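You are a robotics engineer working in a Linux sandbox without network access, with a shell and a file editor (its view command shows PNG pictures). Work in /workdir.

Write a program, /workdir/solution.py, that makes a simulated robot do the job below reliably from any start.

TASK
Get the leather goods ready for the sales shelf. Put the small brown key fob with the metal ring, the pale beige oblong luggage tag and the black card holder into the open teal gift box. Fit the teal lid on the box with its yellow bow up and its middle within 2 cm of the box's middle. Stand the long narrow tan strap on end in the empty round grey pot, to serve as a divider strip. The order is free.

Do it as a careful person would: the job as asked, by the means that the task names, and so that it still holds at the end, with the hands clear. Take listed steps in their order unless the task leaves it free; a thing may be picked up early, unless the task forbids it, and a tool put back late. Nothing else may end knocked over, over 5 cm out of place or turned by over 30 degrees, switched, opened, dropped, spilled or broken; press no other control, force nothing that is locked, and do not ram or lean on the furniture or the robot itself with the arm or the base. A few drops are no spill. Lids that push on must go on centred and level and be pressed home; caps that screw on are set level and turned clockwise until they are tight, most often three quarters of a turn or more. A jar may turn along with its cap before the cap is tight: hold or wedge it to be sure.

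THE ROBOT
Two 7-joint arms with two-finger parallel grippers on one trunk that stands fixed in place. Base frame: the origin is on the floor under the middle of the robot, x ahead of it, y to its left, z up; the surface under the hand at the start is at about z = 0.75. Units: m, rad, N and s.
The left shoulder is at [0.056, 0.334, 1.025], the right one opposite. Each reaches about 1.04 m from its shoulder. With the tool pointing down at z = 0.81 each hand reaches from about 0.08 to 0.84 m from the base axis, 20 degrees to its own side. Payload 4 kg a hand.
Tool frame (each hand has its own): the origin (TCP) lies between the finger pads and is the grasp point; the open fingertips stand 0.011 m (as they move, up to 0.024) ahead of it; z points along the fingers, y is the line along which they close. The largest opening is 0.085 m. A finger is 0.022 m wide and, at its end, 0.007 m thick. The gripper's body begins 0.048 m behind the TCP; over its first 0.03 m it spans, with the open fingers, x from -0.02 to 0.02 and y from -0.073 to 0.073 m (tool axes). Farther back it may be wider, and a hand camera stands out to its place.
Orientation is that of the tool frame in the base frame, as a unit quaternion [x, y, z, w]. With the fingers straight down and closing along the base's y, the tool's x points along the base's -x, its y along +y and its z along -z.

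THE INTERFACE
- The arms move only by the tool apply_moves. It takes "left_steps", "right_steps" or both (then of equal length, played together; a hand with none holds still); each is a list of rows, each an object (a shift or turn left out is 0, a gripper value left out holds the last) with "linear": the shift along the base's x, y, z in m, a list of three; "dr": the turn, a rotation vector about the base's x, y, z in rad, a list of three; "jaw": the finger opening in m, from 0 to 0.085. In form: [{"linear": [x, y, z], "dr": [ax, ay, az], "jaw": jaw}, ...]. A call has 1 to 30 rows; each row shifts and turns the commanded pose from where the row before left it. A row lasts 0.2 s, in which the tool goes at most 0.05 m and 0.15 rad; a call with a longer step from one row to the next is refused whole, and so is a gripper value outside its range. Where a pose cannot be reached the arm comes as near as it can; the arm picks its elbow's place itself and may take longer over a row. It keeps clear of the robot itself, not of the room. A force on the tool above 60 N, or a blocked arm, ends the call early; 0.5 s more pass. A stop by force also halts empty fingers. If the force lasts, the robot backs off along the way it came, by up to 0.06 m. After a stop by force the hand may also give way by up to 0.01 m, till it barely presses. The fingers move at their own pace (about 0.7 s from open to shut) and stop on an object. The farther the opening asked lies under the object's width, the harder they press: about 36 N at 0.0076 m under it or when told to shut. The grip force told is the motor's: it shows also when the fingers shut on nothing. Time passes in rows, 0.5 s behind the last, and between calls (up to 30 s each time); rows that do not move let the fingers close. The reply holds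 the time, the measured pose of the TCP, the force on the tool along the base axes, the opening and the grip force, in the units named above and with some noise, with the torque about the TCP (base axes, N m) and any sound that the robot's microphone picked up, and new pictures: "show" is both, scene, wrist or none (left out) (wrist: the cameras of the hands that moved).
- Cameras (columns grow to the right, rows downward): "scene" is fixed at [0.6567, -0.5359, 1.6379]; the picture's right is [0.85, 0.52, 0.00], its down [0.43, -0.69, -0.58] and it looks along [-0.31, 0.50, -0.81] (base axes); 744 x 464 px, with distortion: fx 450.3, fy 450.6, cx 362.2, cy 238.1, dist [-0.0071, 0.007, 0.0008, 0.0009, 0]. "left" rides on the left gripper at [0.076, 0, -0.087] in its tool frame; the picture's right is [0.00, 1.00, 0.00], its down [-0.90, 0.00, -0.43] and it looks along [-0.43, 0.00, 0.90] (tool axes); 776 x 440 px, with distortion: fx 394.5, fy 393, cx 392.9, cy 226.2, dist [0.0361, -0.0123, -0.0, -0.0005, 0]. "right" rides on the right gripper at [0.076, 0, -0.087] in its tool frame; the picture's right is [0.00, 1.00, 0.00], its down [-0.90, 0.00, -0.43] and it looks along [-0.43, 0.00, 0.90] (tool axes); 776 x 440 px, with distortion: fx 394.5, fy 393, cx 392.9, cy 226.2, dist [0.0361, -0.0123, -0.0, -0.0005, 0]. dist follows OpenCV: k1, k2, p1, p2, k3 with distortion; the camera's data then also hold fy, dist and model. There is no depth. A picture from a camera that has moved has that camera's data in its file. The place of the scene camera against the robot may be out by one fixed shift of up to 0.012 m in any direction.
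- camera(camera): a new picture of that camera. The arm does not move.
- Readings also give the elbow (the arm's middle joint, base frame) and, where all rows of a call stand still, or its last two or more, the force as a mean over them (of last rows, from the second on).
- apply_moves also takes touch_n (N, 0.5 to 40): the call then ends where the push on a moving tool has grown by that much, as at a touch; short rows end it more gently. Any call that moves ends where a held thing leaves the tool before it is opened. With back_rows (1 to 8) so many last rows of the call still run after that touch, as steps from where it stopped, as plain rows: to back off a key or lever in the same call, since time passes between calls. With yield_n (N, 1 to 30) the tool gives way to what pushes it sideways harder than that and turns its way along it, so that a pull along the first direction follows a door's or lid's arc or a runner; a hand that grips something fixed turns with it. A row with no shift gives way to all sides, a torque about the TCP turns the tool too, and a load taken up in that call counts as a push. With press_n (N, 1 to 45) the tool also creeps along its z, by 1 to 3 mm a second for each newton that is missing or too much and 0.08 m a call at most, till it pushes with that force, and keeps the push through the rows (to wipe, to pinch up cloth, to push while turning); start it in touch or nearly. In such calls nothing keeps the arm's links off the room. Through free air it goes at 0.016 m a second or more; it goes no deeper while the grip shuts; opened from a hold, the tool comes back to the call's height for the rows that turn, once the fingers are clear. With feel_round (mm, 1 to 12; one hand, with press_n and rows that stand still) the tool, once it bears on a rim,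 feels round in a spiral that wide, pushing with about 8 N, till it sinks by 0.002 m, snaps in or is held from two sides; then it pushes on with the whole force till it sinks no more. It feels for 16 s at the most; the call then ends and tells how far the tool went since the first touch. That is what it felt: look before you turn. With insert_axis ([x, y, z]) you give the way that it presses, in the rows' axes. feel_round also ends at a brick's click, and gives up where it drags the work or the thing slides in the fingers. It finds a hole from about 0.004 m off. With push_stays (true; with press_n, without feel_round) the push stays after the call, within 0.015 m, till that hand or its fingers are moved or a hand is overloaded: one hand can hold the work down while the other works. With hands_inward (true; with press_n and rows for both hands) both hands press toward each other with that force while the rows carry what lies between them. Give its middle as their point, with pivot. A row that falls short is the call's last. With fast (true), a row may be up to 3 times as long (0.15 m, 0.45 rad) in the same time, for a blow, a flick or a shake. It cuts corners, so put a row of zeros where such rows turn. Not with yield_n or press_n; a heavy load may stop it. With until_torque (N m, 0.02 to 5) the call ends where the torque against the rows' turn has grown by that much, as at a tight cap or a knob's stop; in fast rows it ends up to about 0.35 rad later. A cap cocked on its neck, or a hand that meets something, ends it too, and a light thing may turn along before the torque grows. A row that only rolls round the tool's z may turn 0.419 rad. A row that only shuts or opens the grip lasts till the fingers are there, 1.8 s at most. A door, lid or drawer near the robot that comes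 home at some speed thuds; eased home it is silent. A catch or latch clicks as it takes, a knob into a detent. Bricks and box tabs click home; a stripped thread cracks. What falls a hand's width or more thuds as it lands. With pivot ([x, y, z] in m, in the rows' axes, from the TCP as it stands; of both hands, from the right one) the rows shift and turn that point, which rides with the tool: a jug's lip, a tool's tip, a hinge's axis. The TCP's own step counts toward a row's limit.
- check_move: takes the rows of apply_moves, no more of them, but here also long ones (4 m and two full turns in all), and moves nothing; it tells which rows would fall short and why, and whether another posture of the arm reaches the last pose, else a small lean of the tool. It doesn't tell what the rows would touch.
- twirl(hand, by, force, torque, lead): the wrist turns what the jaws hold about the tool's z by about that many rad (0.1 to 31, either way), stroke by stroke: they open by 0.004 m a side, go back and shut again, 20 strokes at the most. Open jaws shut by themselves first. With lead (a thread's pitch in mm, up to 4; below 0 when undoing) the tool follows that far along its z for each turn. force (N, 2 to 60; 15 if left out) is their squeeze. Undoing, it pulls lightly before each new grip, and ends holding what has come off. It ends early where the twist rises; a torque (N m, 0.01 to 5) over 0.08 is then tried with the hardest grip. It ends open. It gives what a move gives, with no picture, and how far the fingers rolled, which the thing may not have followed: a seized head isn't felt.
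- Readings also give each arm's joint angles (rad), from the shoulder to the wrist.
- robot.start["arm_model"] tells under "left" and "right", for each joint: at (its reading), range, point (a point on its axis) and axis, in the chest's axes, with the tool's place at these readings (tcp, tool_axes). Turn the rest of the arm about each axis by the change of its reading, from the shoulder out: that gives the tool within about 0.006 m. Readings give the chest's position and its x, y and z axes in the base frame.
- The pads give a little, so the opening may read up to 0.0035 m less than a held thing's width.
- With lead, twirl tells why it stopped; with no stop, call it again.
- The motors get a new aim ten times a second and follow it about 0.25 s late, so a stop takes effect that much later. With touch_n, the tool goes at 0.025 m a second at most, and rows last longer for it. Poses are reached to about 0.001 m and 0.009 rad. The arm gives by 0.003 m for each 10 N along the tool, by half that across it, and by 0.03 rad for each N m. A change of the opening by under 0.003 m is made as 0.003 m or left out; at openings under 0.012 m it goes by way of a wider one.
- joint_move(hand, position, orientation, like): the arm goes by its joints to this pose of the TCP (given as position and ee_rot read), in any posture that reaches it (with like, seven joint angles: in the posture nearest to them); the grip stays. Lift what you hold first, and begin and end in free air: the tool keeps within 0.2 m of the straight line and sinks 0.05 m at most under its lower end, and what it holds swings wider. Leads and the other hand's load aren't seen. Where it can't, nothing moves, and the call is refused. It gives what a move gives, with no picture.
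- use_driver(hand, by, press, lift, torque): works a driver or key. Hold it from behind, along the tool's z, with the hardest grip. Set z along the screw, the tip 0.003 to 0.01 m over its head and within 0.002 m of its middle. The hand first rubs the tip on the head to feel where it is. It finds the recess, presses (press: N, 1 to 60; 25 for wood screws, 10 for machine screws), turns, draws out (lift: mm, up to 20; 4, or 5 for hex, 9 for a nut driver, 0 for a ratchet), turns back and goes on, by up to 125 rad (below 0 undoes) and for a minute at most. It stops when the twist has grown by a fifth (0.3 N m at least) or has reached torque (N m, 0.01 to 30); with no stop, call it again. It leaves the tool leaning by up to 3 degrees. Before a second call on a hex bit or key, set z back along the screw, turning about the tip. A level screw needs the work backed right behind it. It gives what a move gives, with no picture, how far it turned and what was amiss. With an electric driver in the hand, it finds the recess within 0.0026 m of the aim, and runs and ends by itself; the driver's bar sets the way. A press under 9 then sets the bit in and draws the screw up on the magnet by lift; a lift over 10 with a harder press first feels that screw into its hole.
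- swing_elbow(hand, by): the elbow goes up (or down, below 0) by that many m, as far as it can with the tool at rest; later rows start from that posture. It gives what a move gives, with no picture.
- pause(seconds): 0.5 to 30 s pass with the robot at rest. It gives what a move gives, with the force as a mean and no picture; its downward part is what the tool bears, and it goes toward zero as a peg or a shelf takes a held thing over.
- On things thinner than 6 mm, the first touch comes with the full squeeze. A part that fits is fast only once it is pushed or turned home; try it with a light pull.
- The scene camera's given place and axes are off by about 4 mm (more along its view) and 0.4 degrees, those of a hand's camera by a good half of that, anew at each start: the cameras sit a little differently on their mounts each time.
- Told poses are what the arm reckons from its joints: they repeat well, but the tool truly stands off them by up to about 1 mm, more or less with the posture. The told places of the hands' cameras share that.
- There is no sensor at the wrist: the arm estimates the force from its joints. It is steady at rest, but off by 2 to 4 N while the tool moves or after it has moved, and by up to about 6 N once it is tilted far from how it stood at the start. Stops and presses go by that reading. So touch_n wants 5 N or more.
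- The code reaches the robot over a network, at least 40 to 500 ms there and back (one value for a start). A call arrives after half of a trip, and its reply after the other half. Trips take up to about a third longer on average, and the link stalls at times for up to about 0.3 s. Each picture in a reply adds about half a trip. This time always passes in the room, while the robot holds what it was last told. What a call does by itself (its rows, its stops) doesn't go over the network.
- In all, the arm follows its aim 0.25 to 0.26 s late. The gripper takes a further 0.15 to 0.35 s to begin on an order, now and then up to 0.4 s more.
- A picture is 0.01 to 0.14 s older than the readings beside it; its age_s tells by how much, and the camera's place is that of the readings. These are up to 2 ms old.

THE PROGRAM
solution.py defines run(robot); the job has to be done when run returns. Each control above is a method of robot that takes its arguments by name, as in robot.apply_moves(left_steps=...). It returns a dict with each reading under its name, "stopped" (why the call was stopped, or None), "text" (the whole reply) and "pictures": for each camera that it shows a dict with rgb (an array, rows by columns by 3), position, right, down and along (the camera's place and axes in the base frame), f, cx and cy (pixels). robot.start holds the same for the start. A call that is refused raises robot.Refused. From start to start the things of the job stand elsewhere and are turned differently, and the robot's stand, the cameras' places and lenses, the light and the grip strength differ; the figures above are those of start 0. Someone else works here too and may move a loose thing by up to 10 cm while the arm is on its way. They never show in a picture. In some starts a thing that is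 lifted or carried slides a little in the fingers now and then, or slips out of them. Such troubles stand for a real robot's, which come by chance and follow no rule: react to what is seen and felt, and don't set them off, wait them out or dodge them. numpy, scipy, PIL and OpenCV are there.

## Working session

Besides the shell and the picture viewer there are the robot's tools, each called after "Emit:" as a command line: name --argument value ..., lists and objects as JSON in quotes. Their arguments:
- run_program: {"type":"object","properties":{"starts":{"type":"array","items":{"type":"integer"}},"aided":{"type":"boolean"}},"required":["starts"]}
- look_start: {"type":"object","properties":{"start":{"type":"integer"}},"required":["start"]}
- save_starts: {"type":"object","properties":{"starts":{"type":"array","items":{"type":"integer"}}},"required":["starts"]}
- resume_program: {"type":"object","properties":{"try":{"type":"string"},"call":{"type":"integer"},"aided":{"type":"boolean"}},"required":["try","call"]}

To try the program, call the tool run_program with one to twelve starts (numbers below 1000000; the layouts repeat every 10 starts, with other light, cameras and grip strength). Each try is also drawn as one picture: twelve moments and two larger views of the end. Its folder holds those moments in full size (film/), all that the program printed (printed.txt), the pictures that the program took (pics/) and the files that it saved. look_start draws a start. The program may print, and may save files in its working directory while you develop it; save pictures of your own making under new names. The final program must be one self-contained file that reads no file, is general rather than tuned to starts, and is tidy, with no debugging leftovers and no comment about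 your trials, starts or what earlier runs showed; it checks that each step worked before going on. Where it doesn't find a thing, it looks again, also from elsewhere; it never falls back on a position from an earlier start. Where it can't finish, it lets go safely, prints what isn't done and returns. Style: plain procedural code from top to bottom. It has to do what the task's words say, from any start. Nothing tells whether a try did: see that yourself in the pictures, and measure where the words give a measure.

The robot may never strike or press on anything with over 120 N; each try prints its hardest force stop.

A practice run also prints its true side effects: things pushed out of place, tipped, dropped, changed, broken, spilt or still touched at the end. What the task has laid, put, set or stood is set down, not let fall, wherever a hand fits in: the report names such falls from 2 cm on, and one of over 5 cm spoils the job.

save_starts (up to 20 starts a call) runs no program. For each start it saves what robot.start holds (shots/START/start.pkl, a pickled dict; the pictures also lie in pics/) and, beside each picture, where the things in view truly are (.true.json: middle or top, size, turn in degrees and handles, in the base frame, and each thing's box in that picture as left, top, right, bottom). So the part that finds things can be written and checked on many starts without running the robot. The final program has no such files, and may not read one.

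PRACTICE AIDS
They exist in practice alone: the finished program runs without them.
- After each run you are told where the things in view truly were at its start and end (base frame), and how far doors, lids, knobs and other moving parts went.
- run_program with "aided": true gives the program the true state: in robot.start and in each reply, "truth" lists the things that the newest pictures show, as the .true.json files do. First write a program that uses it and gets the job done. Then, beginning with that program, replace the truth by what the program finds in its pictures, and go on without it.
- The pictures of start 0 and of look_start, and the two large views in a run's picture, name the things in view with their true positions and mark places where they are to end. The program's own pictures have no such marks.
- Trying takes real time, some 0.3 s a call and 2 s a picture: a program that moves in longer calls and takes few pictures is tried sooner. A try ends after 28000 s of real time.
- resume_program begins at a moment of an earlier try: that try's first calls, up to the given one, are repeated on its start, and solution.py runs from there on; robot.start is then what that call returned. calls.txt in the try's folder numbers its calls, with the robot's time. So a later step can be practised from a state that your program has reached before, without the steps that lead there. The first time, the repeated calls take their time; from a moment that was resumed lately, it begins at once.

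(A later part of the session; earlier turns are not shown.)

```bash
cd /workdir; sed -n 1,420p dev/sol.py
```

```text
"""Pack the key fob, luggage tag and card holder into the gift box, fit its lid and stand the strap in the pot."""
from contextlib import suppress

import cv2
import numpy as np
from scipy.optimize import least_squares
from scipy.spatial.transform import Rotation

TABLE = 0.75
CLEAR = TABLE + 0.21                      # height at which a hand and its load pass over the things
AREA = (0.22, 0.88, -0.62, 0.62)          # x and y limits of the search
UP = np.array([0.0, 0.0, 1.0])
SIDE = {'left': 1, 'right': -1}
GOODS = ('card holder', 'luggage tag', 'key fob')
TALL = ('box', 'lid', 'pot')
RIM = TABLE + 0.097                       # height of the box's rim
FLOOR = 0.004                             # thickness of the box's and the pot's bottom
LID_DEPTH = 0.026                         # how far the lid goes down over the rim
REACH = 0.69                              # how far from its shoulder a hand can work, pointing down
POSTURE = [0, 0.1, 0, 1.6, 0, 1.4, 2.0]   # joint angles of a resting arm, elbow up and far from all limits

# A stance is the tool's (x, y, z, yaw, tilt, roll); at zero angles the fingers point down, the camera on the
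# robot's side. These are the left hand's; the right hand's are their mirror images.
REST = (0.38, 0.36, 1.12, 1.2, 0, 0)
SURVEY = ((0.36, 0.25, 1.17, 0, 0, 0), (0.47, 0.2, 1.1, 0, 0, 0), (0.46, 0.27, 1.1, np.pi, 0, 0),
          (0.45, 0.25, 0.95, np.pi, 0, 0), (0.44, 0.25, 0.95, 0, 0, 0))
LOOKOUTS = ((0.38, 0.05, 1.15, 0, 0, 0), (0.56, 0.02, 1.1, 0, 0, 0), (0.52, 0.02, 1.1, np.pi, 0, 0),
            (0.46, 0.3, 1.12, np.pi / 2, 0, 0), (0.38, 0.3, 1.15, 0.1, 0, 0))

# Colours as ranges of (log R/G, log B/G, log G), counted from the colour of the cutting mat.
COLOURS = {
    'brown': ((0.55, -0.60, -2.0), (0.90, -0.20, -0.1)),
    'tan': ((0.42, -0.58, -1.5), (0.68, -0.24, 0.3)),
    'shaded tan': ((0.42, -0.60, -2.6), (0.90, -0.20, 0.3)),
    'beige': ((0.31, -0.40, -1.2), (0.48, -0.15, 0.6)),
    'yellow': ((0.12, -1.30, -1.3), (0.55, -0.15, 0.9)),
    'black': ((0.12, -0.15, -3.0), (0.36, 0.10, -0.7)),
    'grey': ((0.13, -0.13, -1.5), (0.31, 0.05, 0.8)),
    'white': ((0.05, -0.10, -0.3), (0.31, 0.10, 0.8)),
    'teal': ((-3.0, -0.10, -2.2), (-0.11, 0.18, 0.4)),
    'slate': ((-0.25, -0.03, -3.5), (0.17, 0.28, -0.6)),
    'mat': ((-0.10, -0.08, -0.8), (0.13, 0.08, 0.7)),
}


# ---------------------------------------------------------------- geometry

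def turn(vector):
    return Rotation.from_rotvec(vector).as_matrix()


def pose_of(position, axes=np.eye(3)):
    pose = np.eye(4)
    pose[:3, :3], pose[:3, 3] = axes, position
    return pose


def flat_pose(position, yaw):
    return pose_of(position, turn(UP * yaw))


def carry(pose, points):
    return np.asarray(points) @ pose[:3, :3].T + pose[:3, 3]


def yaw_of(pose):
    return np.arctan2(pose[1, 0], pose[0, 0])


def heading(yaw):
    return np.array([np.cos(yaw), np.sin(yaw), 0.0])


def nearest(angle, period, wanted):
    """The angle plus the whole number of periods that brings it nearest to the wanted one."""
    return angle + np.round((wanted - angle) / period) * period


def lattice(xs, ys, zs):
    return np.stack(np.meshgrid(xs, ys, zs, indexing='ij'), -1).reshape(-1, 3).astype(float)


def patch(half_x, half_y, z, nx, ny):
    return lattice(np.linspace(-half_x, half_x, nx), np.linspace(-half_y, half_y, ny), [z])


def sides(half_x, half_y, z, corner=0.0, step=0.003):
    """Points along the straight sides of a rectangle, each followed by its outward normal."""
    rows = []
    for sign in (-1, 1):
        for x in np.linspace(corner - half_x, half_x - corner, max(3, int(2 * (half_x - corner) / step))):
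            rows.append([x, sign * half_y, z, 0, sign, 0])
        for y in np.linspace(corner - half_y, half_y - corner, max(3, int(2 * (half_y - corner) / step))):
            rows.append([sign * half_x, y, z, sign, 0, 0])
    return np.array(rows)


def circle(radius, z, count):
    normals = np.array([heading(angle) for angle in np.arange(count) * 2 * np.pi / count])
    return np.hstack([normals * radius + UP * z, normals])


# ---------------------------------------------------------------- the things
# A thing's frame lies on its underside, with x along its length.
#   half, height, body: the room that it takes up      period: the turn after which it looks the same
#   colour, core, z: its main colour, the half width of the area so coloured and the height of that area
#   marks: (points, colour, whether the points have that colour)
#   edge: its outline, across which tone @ contrast falls by more than step on the way out
#   foot: the height of the outline where a side faces the camera
#   notch: points in it and points beside it, which are darker

def leather_piece(half_x, half_y, corner, colour):
    return {
        'half': (half_x, half_y), 'height': 0.003, 'period': np.pi, 'colour': colour, 'core': half_y, 'z': 0.003,
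        'body': sides(half_x, half_y, 0.003, corner / 2, 0.01)[:, :3],
        'marks': [(patch(half_x - 0.005, half_y - 0.004, 0.003, 8, 4), colour, True),
                  (sides(half_x + 0.005, half_y + 0.005, 0.003, 0.005, 0.009)[:, :3], colour, False)],
        'edge': sides(half_x, half_y, 0.0028, corner, 0.002), 'foot': 0.0002, 'contrast': (1, -1, 0), 'step': 0.2}


def key_fob():
    """Found by its leather part; the ring may lie beyond either end."""
    return {**leather_piece(0.025, 0.011, 0.006, 'brown'), 'half': (0.047, 0.0135), 'height': 0.007,
            'body': np.vstack([patch(0.036, 0.0135, 0.003, 5, 2), patch(0.047, 0.005, 0.003, 2, 2)])}


def card_holder():
    """Found by its black pocket; the thin grey flap stands out on the +y side."""
    edge = sides(0.0503, 0.0293, 0, 0.005, 0.002)
    edge[:, 2] = 0.0044 + edge[:, 1] * 0.062
    ring = sides(0.056, 0.035, 0.003, 0.005, 0.01)
    return {
        'half': (0.051, 0.04), 'height': 0.007, 'period': 2 * np.pi, 'colour': 'black', 'core': 0.029, 'z': 0.004,
        'body': np.vstack([lattice([-0.0505, 0.0505], [-0.028, 0, 0.035], [0.003]),
                           lattice([-0.041, 0, 0.041], [-0.0295, 0.044], [0.003])]),
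        'marks': [(patch(0.045, 0.021, 0.004, 8, 5) - [0, 0.003, 0], 'black', True),
                  (ring[ring[:, 4] < 1, :3], 'black', False),
                  (patch(0.04, 0.002, 0.001, 8, 2) + [0, 0.036, 0], 'grey', True)],
        'edge': edge[(edge[:, 4] < 1) | (abs(edge[:, 0]) > 0.04)], 'foot': 0.0005, 'contrast': (0, 0, -1), 'step': 0.2,
        'notch': (patch(0.004, 0.002, 0.003, 3, 3) + [0, 0.0255, 0],
                  lattice([-0.019, -0.016, 0.016, 0.019], [0.023, 0.026], [0.006]))}


def box_lid():
    """The ribbon runs along y."""
    plain = [-0.063, -0.05, -0.035, 0.035, 0.05, 0.063]
    edge = sides(0.0694, 0.0694, 0.027, 0.008)
    return {
        'half': (0.0695, 0.0695), 'height': 0.052, 'period': np.pi, 'colour': 'teal', 'core': 0.069, 'z': 0.029,
        'body': lattice([-0.0695, 0.0695], [-0.0695, 0.0695], [0, 0.028]),
        'marks': [(lattice(plain, plain, [0.029]), 'teal', True),
                  (lattice([-0.004, 0.004], [-0.063, -0.054, -0.045, 0.045, 0.054, 0.063], [0.029]), 'yellow', True),
                  (sides(0.09, 0.09, 0.012, 0.01, 0.02)[:, :3], 'teal', False)],
        'edge': edge[abs(edge[:, 0]) > 0.013], 'foot': 0.0, 'contrast': (-1, 0, 0), 'step': 0.08}


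def gift_box():
    """Found by its grey inside, which ends at the thin teal rim."""
    return {
        'half': (0.0655, 0.0655), 'height': 0.097, 'period': np.pi / 2, 'colour': 'grey', 'core': 0.064, 'z': 0.097,
        'body': lattice([-0.0655, 0.0655], [-0.0655, 0.0655], [0, 0.097]),
        'marks': [(sides(0.058, 0.058, 0.097, 0, 0.012)[:, :3], 'grey', True),
                  (patch(0.04, 0.04, 0.097, 4, 4), 'mat', False),
                  (sides(0.07, 0.07, 0.097, 0, 0.012)[:, :3], 'grey', False)],
        'edge': sides(0.0641, 0.0641, 0.097, 0.003), 'contrast': (1, 0, 0), 'step': 0.06}


def round_pot():
    """Found by its dark mouth."""
    return {
        'half': (0.0, 0.0), 'radius': 0.032, 'height': 0.085, 'period': 0.1, 'colour': 'slate', 'core': 0.03, 'z': 0.085,
        'body': np.vstack([circle(0.032, 0, 12), circle(0.032, 0.085, 12)])[:, :3],
        'marks': [(np.vstack([circle(0.025, 0.085, 20), circle(0.012, 0.085, 8)])[:, :3], 'slate', True),
                  (circle(0.038, 0.085, 24)[:, :3], 'slate', False)],
        'edge': circle(0.031, 0.085, 60), 'contrast': (0, 0, -1), 'step': 0.2}


THINGS = {
    'card holder': card_holder(),
    'luggage tag': leather_piece(0.05, 0.03, 0.008, 'beige'),
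    'key fob': key_fob(),
    'strap': leather_piece(0.065, 0.015, 0.007, 'tan'),
    'lid': box_lid(),
    'box': gift_box(),
    'pot': round_pot(),
}

# How each is taken: its width in the fingers, the opening before, the height of the fingertips on it, the tool's
# skew and roll against it, and the choices of (shift along the thing, tilt), best first.
UPRIGHT = ((0, 0), (0, 0.2), (0, -0.2))
GRIPS = {
    'card holder': {'width': 0.0592, 'open': 0.07, 'z': 0, 'skew': 0, 'roll': -0.035, 'choices': UPRIGHT},
    'luggage tag': {'width': 0.0595, 'open': 0.072, 'z': 0, 'skew': 0, 'roll': 0, 'choices': UPRIGHT},
    'key fob': {'width': 0.0224, 'open': 0.036, 'z': 0, 'skew': 0, 'roll': 0, 'choices': UPRIGHT},
    'strap': {'width': 0.0295, 'open': 0.044, 'z': 0, 'skew': 0, 'roll': 0, 'choices': ((-0.04, -0.26), (-0.04, -0.1))},
    'lid': {'width': 0.018, 'open': 0.04, 'z': 0.029, 'skew': 0.13, 'roll': 0, 'choices': ((0, 0),)},
}


# ---------------------------------------------------------------- the hand

def fingertip(width):
    """How far the fingertips stand ahead of the tool's origin at this opening."""
    return np.sqrt(0.0575 ** 2 - (width / 2 - 0.0055) ** 2) - 0.033


def finger_blocks(width):
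    """Both fingers as tapered blocks in the tool frame; each end of a block is (x0, x1, y0, y1, z)."""
    tip, pad, knuckle = fingertip(width), width / 2, 0.063 + width * 0.07
    finger = [((-0.011, 0.011, pad, pad + 0.007, tip), (-0.011, 0.011, pad, pad + 0.015, tip - 0.035)),
              ((-0.014, 0.014, pad, pad + 0.015, tip - 0.033), (-0.014, 0.014, pad, pad + 0.031, tip - 0.047)),
              ((-0.014, 0.014, pad, pad + 0.031, tip - 0.047), (-0.014, 0.014, 0.03, knuckle, -0.07)),
              ((-0.02, 0.02, pad + 0.006, pad + 0.018, tip - 0.04), (-0.02, 0.02, 0.008, 0.025, -0.078)),
              ((-0.014, 0.014, 0.03, knuckle, -0.07), (-0.014, 0.014, 0.03, knuckle, -0.09))]
    return finger + [[(x0, x1, -y1, -y0, z) for x0, x1, y0, y1, z in block] for block in finger]


def hand_points(width):
    """Points that fill the fingers, the palm, the camera and the wrist."""
    body = [((-0.0375, 0.0375, -0.0375, 0.0375, -0.075), (-0.046, 0.046, -0.046, 0.046, -0.135)),
            ((-0.065, 0.096, -0.021, 0.021, -0.082), (-0.065, 0.096, -0.021, 0.021, -0.12)),
            ((-0.046, 0.08, -0.046, 0.046, -0.135), (-0.046, 0.08, -0.046, 0.046, -0.17))]
    points = []
    for front, back in np.array(finger_blocks(width) + body):
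        for x0, x1, y0, y1, z in np.linspace(front, back, 2 + int(abs(front[4] - back[4]) / 0.012)):
            points.append(lattice(np.linspace(x0, x1, 2 + int((x1 - x0) / 0.016)),
                                  np.linspace(y0, y1, 2 + int((y1 - y0) / 0.016)), [z]))
    return np.vstack(points)


def stance_pose(stance):
    return pose_of(stance[:3], Rotation.from_euler('ZYX', stance[3:] + np.pi * np.array([0, 1, 0])).as_matrix())


def stance_of(pose, yaw):
    """The stance for a pose of the tool, within half a turn of the given yaw."""
    return np.r_[pose[:3, 3], nearest(np.arctan2(-pose[1, 0], -pose[0, 0]), 2 * np.pi, yaw),
                 np.arcsin(pose[2, 0]), np.arctan2(-pose[2, 1], -pose[2, 2])]


def at_height(stance, z):
    return np.r_[stance[:2], z, stance[3:]]


def shifted(stance, shift):
    return np.r_[stance[:3] + shift, stance[3:]]


def mirrored(hand, stance):
    return np.array(stance, float) * [1, SIDE[hand], 1, SIDE[hand], 1, 1]


def other(hand):
    return 'left' if hand == 'right' else 'right'


def from_shoulder(hand, position):
    return position[..., :3] - np.array([0.06, SIDE[hand] * 0.33, 1.025])


def wrist_yaw(hand, position, turned):
    """The yaw at which the wrist, working at this position, stands so far from the start of its one full turn."""
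    way = from_shoulder(hand, position)
    return np.arctan2(way[1], way[0]) + SIDE[hand] * turned


def drawn_in(hand, stance):
    """The downward stance, brought as much nearer to the shoulder as the arm's length asks."""
    wrist = from_shoulder(hand, stance) + 0.31 * UP
    share = np.sqrt(0.715 ** 2 - wrist[2] ** 2) / np.hypot(*wrist[:2])
    return shifted(stance, min(0, share - 1) * wrist * [1, 1, 0])


# ---------------------------------------------------------------- pictures

def project(view, points):
    local = (np.asarray(points) - view['eye']) @ view['axes']
    depth = np.maximum(local[..., 2], 0.01)
    x, y = np.clip(local[..., 0] / depth, -1.8, 1.8), np.clip(local[..., 1] / depth, -1.8, 1.8)
    k1, k2, p1, p2, k3 = view['dist']
    r2 = np.minimum(x * x + y * y, 2)
    gain = 1 + r2 * (k1 + r2 * (k2 + r2 * k3))
    return np.stack([view['cx'] + view['f'] * (x * gain + 2 * p1 * x * y + p2 * (r2 + 2 * x * x)),
                     view['cy'] + view['fy'] * (y * gain + p1 * (r2 + 2 * y * y) + 2 * p2 * x * y)], -1)


def sample(image, pixels):
    pixels = pixels.astype(np.float32)
    return cv2.remap(image, pixels[..., 0], pixels[..., 1], cv2.INTER_LINEAR)


def mask_at(mask, pixels):
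    """The mask at these pixels, False outside the picture."""
    column, row = np.moveaxis(np.rint(pixels).astype(int), -1, 0)
    inside = (column >= 0) & (column < mask.shape[1]) & (row >= 0) & (row < mask.shape[0])
    return inside & mask[np.where(inside, row, 0), np.where(inside, column, 0)]


def level_grid(step, z=TABLE, area=AREA):
    x, y = np.meshgrid(np.arange(area[0], area[1], step), np.arange(area[2], area[3], step))
    return np.stack([x, y, np.full(x.shape, z)], -1)


def hide(view, corners, margin):
    """The view without the pixels that the hull of these corners covers."""
    mask = view['clear'].astype(np.uint8)
    hull = cv2.convexHull(np.rint(project(view, corners)).astype(np.int32))
    cv2.fillConvexPoly(mask, hull, 0)
    cv2.polylines(mask, [hull], True, 0, 2 * margin)
    return {**view, 'clear': mask > 0}


def remount(view, mount):
    """The view after a small shift and turn of the camera on its mount."""
    return {**view, 'eye': view['eye'] + view['axes'] @ mount[:3], 'axes': view['axes'] @ turn(mount[3:])}


def make_view(picture, tool, width, mount, mat):
    """A picture as tones counted from the mat's, with its camera and the pixels that the fingers leave clear."""
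    red, green, blue = cv2.split(np.log(cv2.GaussianBlur(picture['rgb'].astype(np.float32), (0, 0), 0.7) + 4))
    view = remount({
        'eye': np.array(picture['position'], float),
        'axes': np.array([picture['right'], picture['down'], picture['along']], float).T,
        'f': picture['f'], 'fy': picture.get('fy', picture['f']), 'cx': picture['cx'], 'cy': picture['cy'],
        'dist': picture.get('dist', [0.0] * 5), 'tool': tool,
        'tone': np.dstack([red - green, blue - green, green]) - np.float32(mat),
        'clear': np.pad(np.ones(np.array(green.shape) - 2, bool), 1)}, mount)
    for block in finger_blocks(width):
        view = hide(view, carry(tool, np.vstack([lattice(end[:2], end[2:4], end[4:]) for end in block])), 3)
    return view


def coloured(view, colour):
    return (cv2.inRange(view['tone'], *COLOURS[colour]) > 0) & view['clear']


def light_at(view, points):
    """The brightness of those of the points that are in view."""
    pixels = project(view, points)
    return sample(view['tone'], pixels[None])[0, mask_at(view['clear'], pixels), 2]


def bare_table(view):
    bare = (coloured(view, 'mat') | coloured(view, 'white')).astype(np.uint8)
    return cv2.morphologyEx(bare, cv2.MORPH_CLOSE, np.ones((11, 11), np.uint8)) > 0


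def mat_tone(views):
    """The commonest greenish tone on the table."""
    tones = []
    for view in views:
        pixels = project(view, level_grid(0.006))
        tones.append(sample(view['tone'], pixels)[mask_at(view['clear'], pixels)])
    tones = np.vstack(tones)
    tones = tones[(tones[:, 0] < -0.08) & (tones[:, 0] > -0.45) & (tones[:, 2] > 4)]
    mat = np.median(tones, 0)
    for _ in range(5):
        mat = np.median(tones[np.hypot(*(tones - mat)[:, :2].T) < 0.08], 0)
    return mat


def texture_matches(first, second, half=13, reach=14):
    """Pairs of places, in pixels, at which two maps of the table show the same texture."""
    mask = np.pad((first[1] & second[1])[30:-30, 30:-30], 30)
    corners = cv2.goodFeaturesToTrack(np.clip(first[0], -0.1, 0.1), 150, 0.05, 15, mask=mask, blockSize=9)
    pairs, wide = [], half + reach
    for x, y in [] if corners is None else corners[:, 0].astype(int):
        score = cv2.matchTemplate(second[0][y - wide:y + wide + 1, x - wide:x + wide + 1],
                                  first[0][y - half:y + half + 1, x - half:x + half + 1], cv2.TM_CCOEFF_NORMED)
        _, best, _, (i, j) = cv2.minMaxLoc(score)
        if best > 0.85 and 0 < i < 2 * reach and 0 < j < 2 * reach:
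            before, after = score[[j, j - 1], [i - 1, i]], score[[j, j + 1], [i + 1, i]]
            fine = (after - before) / (2 * np.maximum(2 * best - before - after, 1e-6))
            pairs.append([[x, y], fine + [x + i - reach, y + j - reach]])
    return np.array(pairs)


def find_mount(views):
    """The shift and turn of the camera on its mount with which its views of the table agree best."""
    grid, maps, matches = level_grid(0.001), [], []
    for view in views:
        pixels = project(view, grid)
        light = sample(np.ascontiguousarray(view['tone'][..., 2]), pixels)
        maps.append((cv2.GaussianBlur(light, (0, 0), 1) - cv2.GaussianBlur(light, (0, 0), 4),
                     cv2.erode(mask_at(view['clear'], pixels).astype(np.uint8), np.ones((41, 41), np.uint8))))
    for i in range(len(views)):
        for j in range(i):
            pairs = texture_matches(maps[i], maps[j])
            if len(pairs) > 3:
                places = grid[0, 0] + np.pad(pairs * 0.001, ((0, 0), (0, 0), (0, 1)))
                matches.append([(views[k], (places[:, n] - views[k]['eye']) @ views[k]['axes'])
                                for n, k in enumerate((i, j))])

    def on_table(view, rays, mount):
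        view = remount(view, mount)
        rays = rays @ view['axes'].T
        return (view['eye'] + rays * (TABLE - view['eye'][2]) / rays[:, 2:])[:, :2].ravel()

    def misfit(mount):
        gaps = [(on_table(*first, mount) - on_table(*second, mount)) / 0.0005 for first, second in matches]
        return np.concatenate(gaps + [mount / 0.004])

    mount = np.zeros(6)
    for scale in (4, 1):
        mount = least_squares(misfit, mount, loss='cauchy', f_scale=scale, x_scale=0.001).x
    return mount


# ---------------------------------------------------------------- finding a thing in a picture

LYING = np.array([0.02, 0.02, 1e-5, 1e-5, 1e-5, 0.3])
GRIPPED = np.array([0.02, 0.02, 0.01, 1e-5, 0.1, 0.3])
LOOSE = np.array([0.02, 0.02, 0.01, 0.1, 0.1, 0.3])


def colour_agreement(view, thing, poses):
    """For each pose: how well the colours agree with the thing's marks, and which share of it is in view."""
    agreement, seen = [], []
    for points, colour, wanted in thing['marks']:
        pixels = project(view, points @ poses[:, :3, :3].transpose(0, 2, 1) + poses[:, None, :3, 3])
```

```bash
cd /workdir; sed -n 420,850p dev/sol.py
```

```text
        pixels = project(view, points @ poses[:, :3, :3].transpose(0, 2, 1) + poses[:, None, :3, 3])
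        clear = mask_at(view['clear'], pixels)
        right = clear & (mask_at(coloured(view, colour), pixels) == wanted)
        agreement.append((right.sum(1) + 1) / (clear.sum(1) + 1))
        seen.append(clear.mean(1))
    return np.prod(agreement, 0), seen[0]


def likely_poses(view, thing, base, area):
    """The few poses in the area at which the colours suggest the thing, lying flat at the height base."""
    step = thing['core'] / 10 + 0.002
    grid = level_grid(step, base + thing['z'], area)
    pixels, size = project(view, grid), (int(thing['core'] * 1.6 / step) | 1,) * 2
    shown = cv2.blur(mask_at(coloured(view, thing['colour']), pixels).astype(np.float32), size)
    clear = cv2.blur(mask_at(view['clear'], pixels).astype(np.float32), size)
    spots = grid[(shown > 0.45 * clear) & (clear > 0.1)] - UP * thing['z']
    if not len(spots):
        return []
    yaws = np.arange(0, thing['period'], 0.11)
    poses = np.tile([flat_pose(np.zeros(3), yaw) for yaw in yaws], (len(spots), 1, 1))
    poses[:, :3, 3] = np.repeat(spots, len(yaws), 0)
    agreement, seen = np.hstack([colour_agreement(view, thing, poses[i:i + 5000]) for i in range(0, len(poses), 5000)])
    score, found = agreement * np.minimum(1, seen / 0.6), []
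    while len(found) < 4 and score.max() > 0.2:
        found.append(poses[score.argmax()])
        near = np.linalg.norm(poses[:, :3, 3] - found[-1][:3, 3], axis=1) < 0.02
        score[near & (poses[:, :3, 0] @ found[-1][:3, 0] > 0)] = 0
    return found


def find_edges(view, thing, pose, reach):
    """Search across the thing's outline for the picture's edges. For each point of the outline this gives the point,
    the edge's pixel, the direction of the search, the pixels to a millimetre, and whether it is visible and found."""
    edge, normal = thing['edge'][:, :3].copy(), thing['edge'][:, 3:] @ pose[:3, :3].T
    edge[np.sum((view['eye'] - carry(pose, edge)) * normal, 1) > 0, 2] = thing.get('foot', thing['z'])
    points = carry(pose, edge)
    pixels = project(view, points)
    along = project(view, points + np.cross(pose[:3, 2], normal) * 0.001) - pixels
    across = along[:, ::-1] * [1, -1] / np.maximum(np.linalg.norm(along, axis=1, keepdims=True), 1e-9)
    per_mm = np.sum((project(view, points + normal * 0.001) - pixels) * across, 1)
    across *= np.sign(per_mm)[:, None]
    span = int(2 * max(2, reach * 1000 * np.median(abs(per_mm)))) + 4
    line = pixels[:, None] + np.arange(-span, span + 1)[:, None] / 2 * across[:, None]
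    clear, profile = mask_at(view['clear'], line), sample(view['tone'] @ np.float32(thing['contrast']), line)
    fall = (profile[:, :-6] - profile[:, 6:]) * (clear[:, :-6] & clear[:, 6:])
    peak = fall[:, 1:-1].argmax(1) + 1
    before, top, after = (fall[np.arange(len(edge)), peak + k] for k in (-1, 0, 1))
    fine = np.clip((after - before) / (2 * np.maximum(2 * top - before - after, 1e-6)), -1, 1)
    visible = clear[:, span - 4:span + 5].all(1)
    target = pixels + ((peak + 3 - span + fine) / 2)[:, None] * across
    return edge, target, across, abs(per_mm), visible, visible & (top > thing['step'])


def fit_thing(view, name, pose, freedom=LYING, reaches=(0.007, 0.004, 0.002)):
    """Pull the thing's outline onto the picture's edges; freedom is how far the pose may give along and about its
    axes. Returns the pose, how well outline and colours agree (0 to 1) and the share of the outline in view."""
    thing, start, change = THINGS[name], pose, np.zeros(6)
    for reach in reaches:
        edge, target, across, per_mm, visible, found = find_edges(view, thing, pose, reach)
        if found.sum() < 10:
            return pose, 0.0, visible.mean()

        def misfit(change):
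            pixels = project(view, carry(start @ pose_of(change[:3], turn(change[3:])), edge))
            return np.r_[np.sum((pixels - target) * across, 1)[found], change / freedom]

        scale = max(0.7, reach * 250 * np.median(per_mm))
        change = least_squares(misfit, change, loss='cauchy', f_scale=scale, x_scale=freedom).x
        pose = start @ pose_of(change[:3], turn(change[3:]))
    fitting = np.sum(abs(misfit(change)[:-6]) < np.maximum(1, reach * 500 * per_mm[found])) / visible.sum()
    return pose, fitting * colour_agreement(view, thing, pose[None])[0][0], visible.mean()


def notch_shows(view, thing, pose):
    if 'notch' not in thing:
        return True
    inside, beside = (np.median(sample(view['tone'], project(view, carry(pose, [points])))[0, :, 2])
                      for points in thing['notch'])
    return inside > beside + 0.2


def best_sighting(view, name, area=AREA, least_visible=0.7, base=TABLE):
    """The thing's best pose in this view and a score for it, or (None, 0). On the table it lies flat."""
    best = None, 0.0
    for pose in likely_poses(view, THINGS[name], base, area):
        if base > TABLE:
            pose, _, _ = fit_thing(view, name, pose, LOOSE, (0.014, 0.01))
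        pose, quality, visible = fit_thing(view, name, pose, LOOSE if base > TABLE else LYING)
        if quality > 0.45 and visible > least_visible and quality * visible > best[1] and notch_shows(view, THINGS[name], pose):
            best = pose, quality * visible
    return best


def around(pose, reach):
    return pose[0, 3] - reach, pose[0, 3] + reach, pose[1, 3] - reach, pose[1, 3] + reach


# ---------------------------------------------------------------- moving and looking

def tool_pose(job, hand):
    reading = job['reading']
    return pose_of(reading[hand + '_position'], Rotation.from_quat(reading[hand + '_ee_rot']).as_matrix())


def opening(job, hand):
    return job['reading'][hand + '_gripper_width']


def grips(job, hand):
    return job['reading'][hand + '_grasp_force'] > 8 and opening(job, hand) > 0.002


def holds(job, hand, name):
    return grips(job, hand) and abs(opening(job, hand) - GRIPS[name]['width']) < 0.004


def steps_along(path, step=0.04, swing=0.14):
    """The path of stances, filled in so that no shift is longer than step and no turn wider than swing."""
    stances = [path[0]]
    for start, end in zip(path, path[1:]):
        change = end - start
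        count = int(max(np.linalg.norm(change[:3]) / step, np.linalg.norm(change[3:]) / swing)) + 1
        stances += list(np.linspace(start, end, count + 1)[1:])
    return np.array(stances)


def swept(path, points):
    """Where the points of the tool frame are at each small step of the path."""
    stances = steps_along(path, 0.02, 0.1)
    axes = Rotation.from_euler('ZYX', stances[:, 3:] + [0, np.pi, 0]).as_matrix()
    return np.asarray(points) @ axes.transpose(0, 2, 1) + stances[:, None, :3]


def rows_along(stances):
    poses = [stance_pose(stance) for stance in stances]
    return [{'linear': (b - a)[:3, 3].tolist(), 'dr': Rotation.from_matrix(b[:3, :3] @ a[:3, :3].T).as_rotvec().tolist()}
            for a, b in zip(poses, poses[1:])]


def arrived(job, hand, stance):
    """Whether the hand is at the stance; the commanded stance is kept in step either way."""
    gap = np.linalg.inv(stance_pose(stance)) @ tool_pose(job, hand)
    there = (not job['reading']['stopped'] and np.linalg.norm(gap[:3, 3]) < 0.007
             and Rotation.from_matrix(gap[:3, :3]).magnitude() < 0.03)
    job['aim'][hand] = stance if there else stance_of(tool_pose(job, hand), (job['aim'][hand][3] + stance[3]) / 2)
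    return there


def touched(job):
    return 'force on the tool changed' in (job['reading']['stopped'] or '')


def move(job, hand, *path, jaw=None, step=0.04, touch=None):
    """Go straight from stance to stance. True if the hand got to the last.
    With touch, a move straight down stops at a push of so many newtons."""
    stances = steps_along([job['aim'][hand], *path], step)
    for i in range(0, len(stances) - 1, 30):
        part = stances[i:i + 31]
        rows = rows_along(part)
        if jaw is not None:
            rows[0]['jaw'] = jaw
        job['reading'] = job['robot'].apply_moves(**{hand + '_steps': rows}, **({'touch_n': touch} if touch else {}))
        if not arrived(job, hand, part[-1]):
            if touched(job):
                job['aim'][hand] = at_height(part[-1], job['aim'][hand][2])
            return False
    return True


def move_both(job, stance):
    """Bring the left hand to the stance and the right hand to its mirror image, with open fingers."""
    rows = {hand: rows_along(steps_along([job['aim'][hand], mirrored(hand, stance)])) for hand in SIDE}
    count = max(len(own) for own in rows.values())
    for own in rows.values():
        own += [{'linear': [0, 0, 0]}] * (count - len(own))
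        own[0]['jaw'] = 0.085
    for i in range(0, count, 30):
        job['reading'] = job['robot'].apply_moves(**{hand + '_steps': rows[hand][i:i + 30] for hand in SIDE})
    for hand in SIDE:
        arrived(job, hand, mirrored(hand, stance))


def set_jaw(job, hand, width):
    job['reading'] = job['robot'].apply_moves(**{hand + '_steps': [{'jaw': width}] + [{'linear': [0, 0, 0]}] * 2})


def rise(job, hand, z=CLEAR):
    """Go straight up to the height, on from wherever a stop ends the move."""
    for _ in range(3):
        if job['aim'][hand][2] < z - 0.002:
            move(job, hand, at_height(job['aim'][hand], z), step=0.025)


def rest(job, hand):
    """Bring the hand to its resting place, and unwind the arm if it has strayed from its plain posture."""
    stance = mirrored(hand, REST)
    if np.linalg.norm(job['aim'][hand] - stance) > 0.01:
        rise(job, hand)
        move(job, hand, stance)
    if abs(np.subtract(job['reading'][hand + '_joint angles'], POSTURE)).max() > 0.6:
        orientation = Rotation.from_matrix(stance_pose(stance)[:3, :3]).as_quat()
        with suppress(job['robot'].Refused):
            job['reading'] = job['robot'].joint_move(
                hand=hand, position=stance[:3].tolist(), orientation=orientation.tolist(), like=POSTURE)
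            arrived(job, hand, stance)


def travel(job, hand, stance, jaw=None):
    """Go over everything to a stance in free air, with the other hand out of the way."""
    rest(job, other(hand))
    rise(job, hand)
    return move(job, hand, stance, jaw=jaw)


def in_reach(job, hand, path):
    stances = steps_along([job['aim'][hand], *path], 0.06, 0.2)
    rows = rows_along(stances[np.linspace(0, len(stances) - 1, min(len(stances), 31)).round().astype(int)])
    return 'every row is in reach' in job['robot'].check_move(**{hand + '_steps': rows})['text']


def settle(job, hand):
    """Let the hand come to rest, and count its further moves from where it then is."""
    job['reading'] = job['robot'].pause(seconds=0.5)
    job['aim'][hand] = np.r_[tool_pose(job, hand)[:3, 3], job['aim'][hand][3:]]


def snapshot(job, hand):
    settle(job, hand)
    return job['robot'].camera(camera=hand)['pictures'][hand], tool_pose(job, hand), opening(job, hand)


def look(job, hand):
    return make_view(*snapshot(job, hand), job['mount'][hand], job['mat'][hand])


def survey(job):
    """Look over the table with both hands, calibrate their cameras on it and note where the things are."""
    shots = {hand: [] for hand in SIDE}
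    for stance in SURVEY:
        move_both(job, stance)
        for hand in SIDE:
            shots[hand].append(snapshot(job, hand))
    move_both(job, REST)
    for hand in SIDE:
        views = [make_view(*shot, np.zeros(6), np.zeros(3)) for shot in shots[hand]]
        job['mat'][hand], job['mount'][hand] = mat_tone(views), find_mount(views)
        job['survey'] += [make_view(*shot, job['mount'][hand], job['mat'][hand]) for shot in shots[hand][:3]]
    for view in job['survey']:
        view['bare'] = bare_table(view)
    for name in THINGS:
        pose, _ = max((best_sighting(view, name) for view in job['survey']), key=lambda sighting: sighting[1])
        if pose is not None:
            job['where'][name] = job['surveyed'][name] = pose


def past_tall_things(job, view, name):
    """The view without what the box, the lid and the pot cover, if the thing is a flat piece."""
    for tall in TALL:
        if name not in TALL and tall in job['where']:
            view = hide(view, carry(job['where'][tall], THINGS[tall]['body']), 2)
    return view


def near(job, name, target):
    return all(thing in job['where'] for thing in (name, target)) and np.linalg.norm(
        job['where'][name][:2, 3] - job['where'][target][:2, 3]) < 0.15


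def notice(job, view, name, least_visible=0.7):
    """Note where the view shows the thing, if it does: near its last place if that is known, else anywhere.
    The lid may also lie on the box."""
    area = around(job['where'][name], 0.14) if name in job['where'] else AREA
    sightings = [best_sighting(past_tall_things(job, view, name), name, area, least_visible)]
    if name == 'lid' and job['lid_moved'] and 'box' in job['where']:
        sightings.append(best_sighting(view, name, around(job['where']['box'], 0.14), least_visible, RIM - LID_DEPTH / 2))
    pose, _ = max(sightings, key=lambda sighting: sighting[1])
    if pose is not None:
        job['where'][name] = pose
    return pose is not None


def look_down(job, hand, position, yaw):
    travel(job, hand, drawn_in(hand, np.r_[position[:2], CLEAR + 0.03, yaw, 0, 0]), 0.085)
    return look(job, hand)


def nearer_hand(position):
    return 'left' if position[1] > 0 else 'right'


def search(job, name):
    """Look for the thing from all sides of its last place, then over the whole table."""
    hand = 'left'
    if name in job['where']:
        last = job['where'][name][:3, 3]
        hand = nearer_hand(last)
        for turned in (0.6, 2.2, 3.8, 5.4):
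            if notice(job, look_down(job, hand, last, wrist_yaw(hand, last, turned)), name):
                return True
        del job['where'][name]
    for hand in (hand, other(hand)):
        for stance in LOOKOUTS:
            travel(job, hand, mirrored(hand, stance), 0.085)
            if notice(job, look(job, hand), name):
                return True
    return False


def look_over(job, hand, name, yaw):
    """Look at the thing from above, and at the tall things round it. Returns the view if it shows the thing."""
    view = look_down(job, hand, job['where'][name][:3, 3], yaw)
    for tall in TALL:
        covered = job['lid_moved'] and tall != 'pot' and near(job, 'lid', 'box')
        if tall != name and tall in job['where'] and not covered:
            notice(job, view, tall)
    return view if notice(job, view, name) else None


# ---------------------------------------------------------------- planning

def gaps(places, points, skip=()):
    """For each point: the distance from it, and all above it, to the nearest of the things other than skip."""
    least = np.full(len(points), 0.03)
    for name, pose in places.items():
        if name not in skip:
            thing, local = THINGS[name], (points - pose[:3, 3]) @ pose[:3, :3]
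            beside = np.hypot(*np.maximum(abs(local[:, :2]) - thing['half'], 0).T) - thing.get('radius', 0)
            least = np.minimum(least, np.maximum(beside, local[:, 2] - thing['height']))
    return least


def room(job, points, skip):
    return gaps(job['where'], points, skip).min()


def seen_through(job, points):
    """For each point: whether a picture of the survey saw the bare table through it."""
    return np.any([mask_at(view['bare'], project(view, points)) for view in job['survey']], 0)


def is_open(job, points, skip):
    """For each point: whether it has the table under it, with nothing on it other than skip."""
    ground = points * [1, 1, 0] + UP * TABLE
    table = seen_through(job, ground) | (gaps(job['surveyed'], ground) < 0.02)
    return table & (gaps(job['where'], ground, skip) > 0.005)


def risk(job, points):
    """A cost for bringing the raised parts of the hand where unknown things may stand."""
    raised = points[(points[:, 2] > TABLE + 0.04) & (points[:, 2] < TABLE + 0.16)]
    return 1 - seen_through(job, raised).mean() if len(raised) else 0.0


def span(job, hand, name):
    return np.hypot(*from_shoulder(hand, job['where'][name][:3, 3])[:2])


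def choose_hand(job, name, target):
    """The hand that reaches the thing and has the shorter way to it and to its target."""
    return min(SIDE, key=lambda hand: (max(span(job, hand, name), REACH), max(span(job, hand, name), span(job, hand, target))))


def touching(spot, angles, width):
    """The stance in which the fingertips, so far open, just touch a level surface with their middle at the spot."""
    axes = stance_pose(np.r_[0, 0, 0, angles])[:3, :3]
    tips = patch(0.011, width / 2 + 0.005, fingertip(width), 2, 2) @ axes.T
    return np.r_[spot[:2] - tips.mean(0)[:2], spot[2] - tips[:, 2].min(), angles]


def grasps(job, hand, name, pose):
    """All ways to take the thing at this pose, best first, as (cost, room round the hand, stance)."""
    grip, found = GRIPS[name], []
    points = hand_points(grip['open'])
    for flip in (0, np.pi):
        for rank, (along, tilt) in enumerate(grip['choices']):
            angles = grip['skew'] + flip, tilt, grip['roll'] * np.cos(flip)
            tool = pose @ stance_pose(touching(heading(flip) * along + UP * grip['z'], angles, grip['open']))
            stance, placed = stance_of(tool, wrist_yaw(hand, pose[:3, 3], np.pi)), carry(tool, points)
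            free, turned = room(job, placed, [name]), abs(stance[3] - wrist_yaw(hand, pose[:3, 3], 0))
            cost = max(0, 1 - free / 0.015) + 0.5 * (rank > 0) + 2 * risk(job, placed) + 0.05 * abs(turned - 1.9)
            if 0.1 < turned < 2 * np.pi - 0.2:
                found.append((cost, free, stance))
    return sorted(found, key=lambda grasp: grasp[0])


def choose_grasp(job, hand, name):
    for _, free, stance in grasps(job, hand, name, job['where'][name]):
        failed = any(np.linalg.norm(stance - blocked) < 0.02 for blocked in job['blocked'])
        if free > 0.005 and not failed and in_reach(job, hand, [at_height(stance, CLEAR - 0.03), stance]):
            return stance
    return None


def slides(job, hand, name):
    """Ways to slide a flat piece to where the hand has room, best first, as (cost, stance, shift)."""
    pose, thing, fist, found = job['where'][name], THINGS[name], hand_points(0), []
    outline = sides(*np.add(thing['half'], 0.012), 0, 0, 0.01)[:, :3]
    start_room = room(job, carry(pose, thing['body']), [name])
    for distance in (0.02, 0.035, 0.05, 0.07, 0.09):
        for way in np.arange(16) * np.pi / 8:
            shift = heading(way) * distance
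            swept = np.vstack([carry(pose, thing['body']) + shift * share for share in (0.25, 0.5, 0.75, 1)])
            if room(job, swept, [name]) < min(start_room, 0.008) - 0.001:
                continue
            after = pose_of(shift) @ pose
            free = max(grasp[1] for grasp in grasps(job, hand, name, after))
            if free < 0.012:
                continue
            fresh = carry(after, outline)
            fresh = fresh[(abs(carry(np.linalg.inv(pose), fresh)[:, :2]) > np.add(thing['half'], 0.004)).any(1)]
            cost = 5 * distance - 20 * min(free, 0.022) + 3 * (1 - is_open(job, fresh, [name]).mean())
            for turned in np.arange(0.4, 4.4, 0.4):
                for tilt in (0, 0.3, -0.3):
                    stance = touching(pose[:3, 3] + UP * thing['z'], [wrist_yaw(hand, pose[:3, 3], turned), tilt, 0], 0)
                    placed = carry(stance_pose(stance), fist)
                    free = room(job, np.vstack([placed, placed + shift / 2, placed + shift]), [name])
                    if free > 0.005:
                        found.append((cost - 20 * min(free, 0.015) + abs(tilt) / 3 + abs(turned - 1.9) / 50, stance, shift))
        if len(found) > 60:
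            break
    return sorted(found, key=lambda slide: slide[0])


def placing_yaw(job, hand, position):
    """The yaw at which the load was taken, or the nearest that leaves the wrist room to turn at this position."""
    return np.clip(job['loads'][hand]['from'][3], *sorted(wrist_yaw(hand, position, turned) for turned in (1.7, 4.5)))


def loaded_points(job, hand):
    load = job['loads'][hand]
    return np.vstack([hand_points(GRIPS[load['name']]['width']), carry(load['held'], THINGS[load['name']]['body'])])
```

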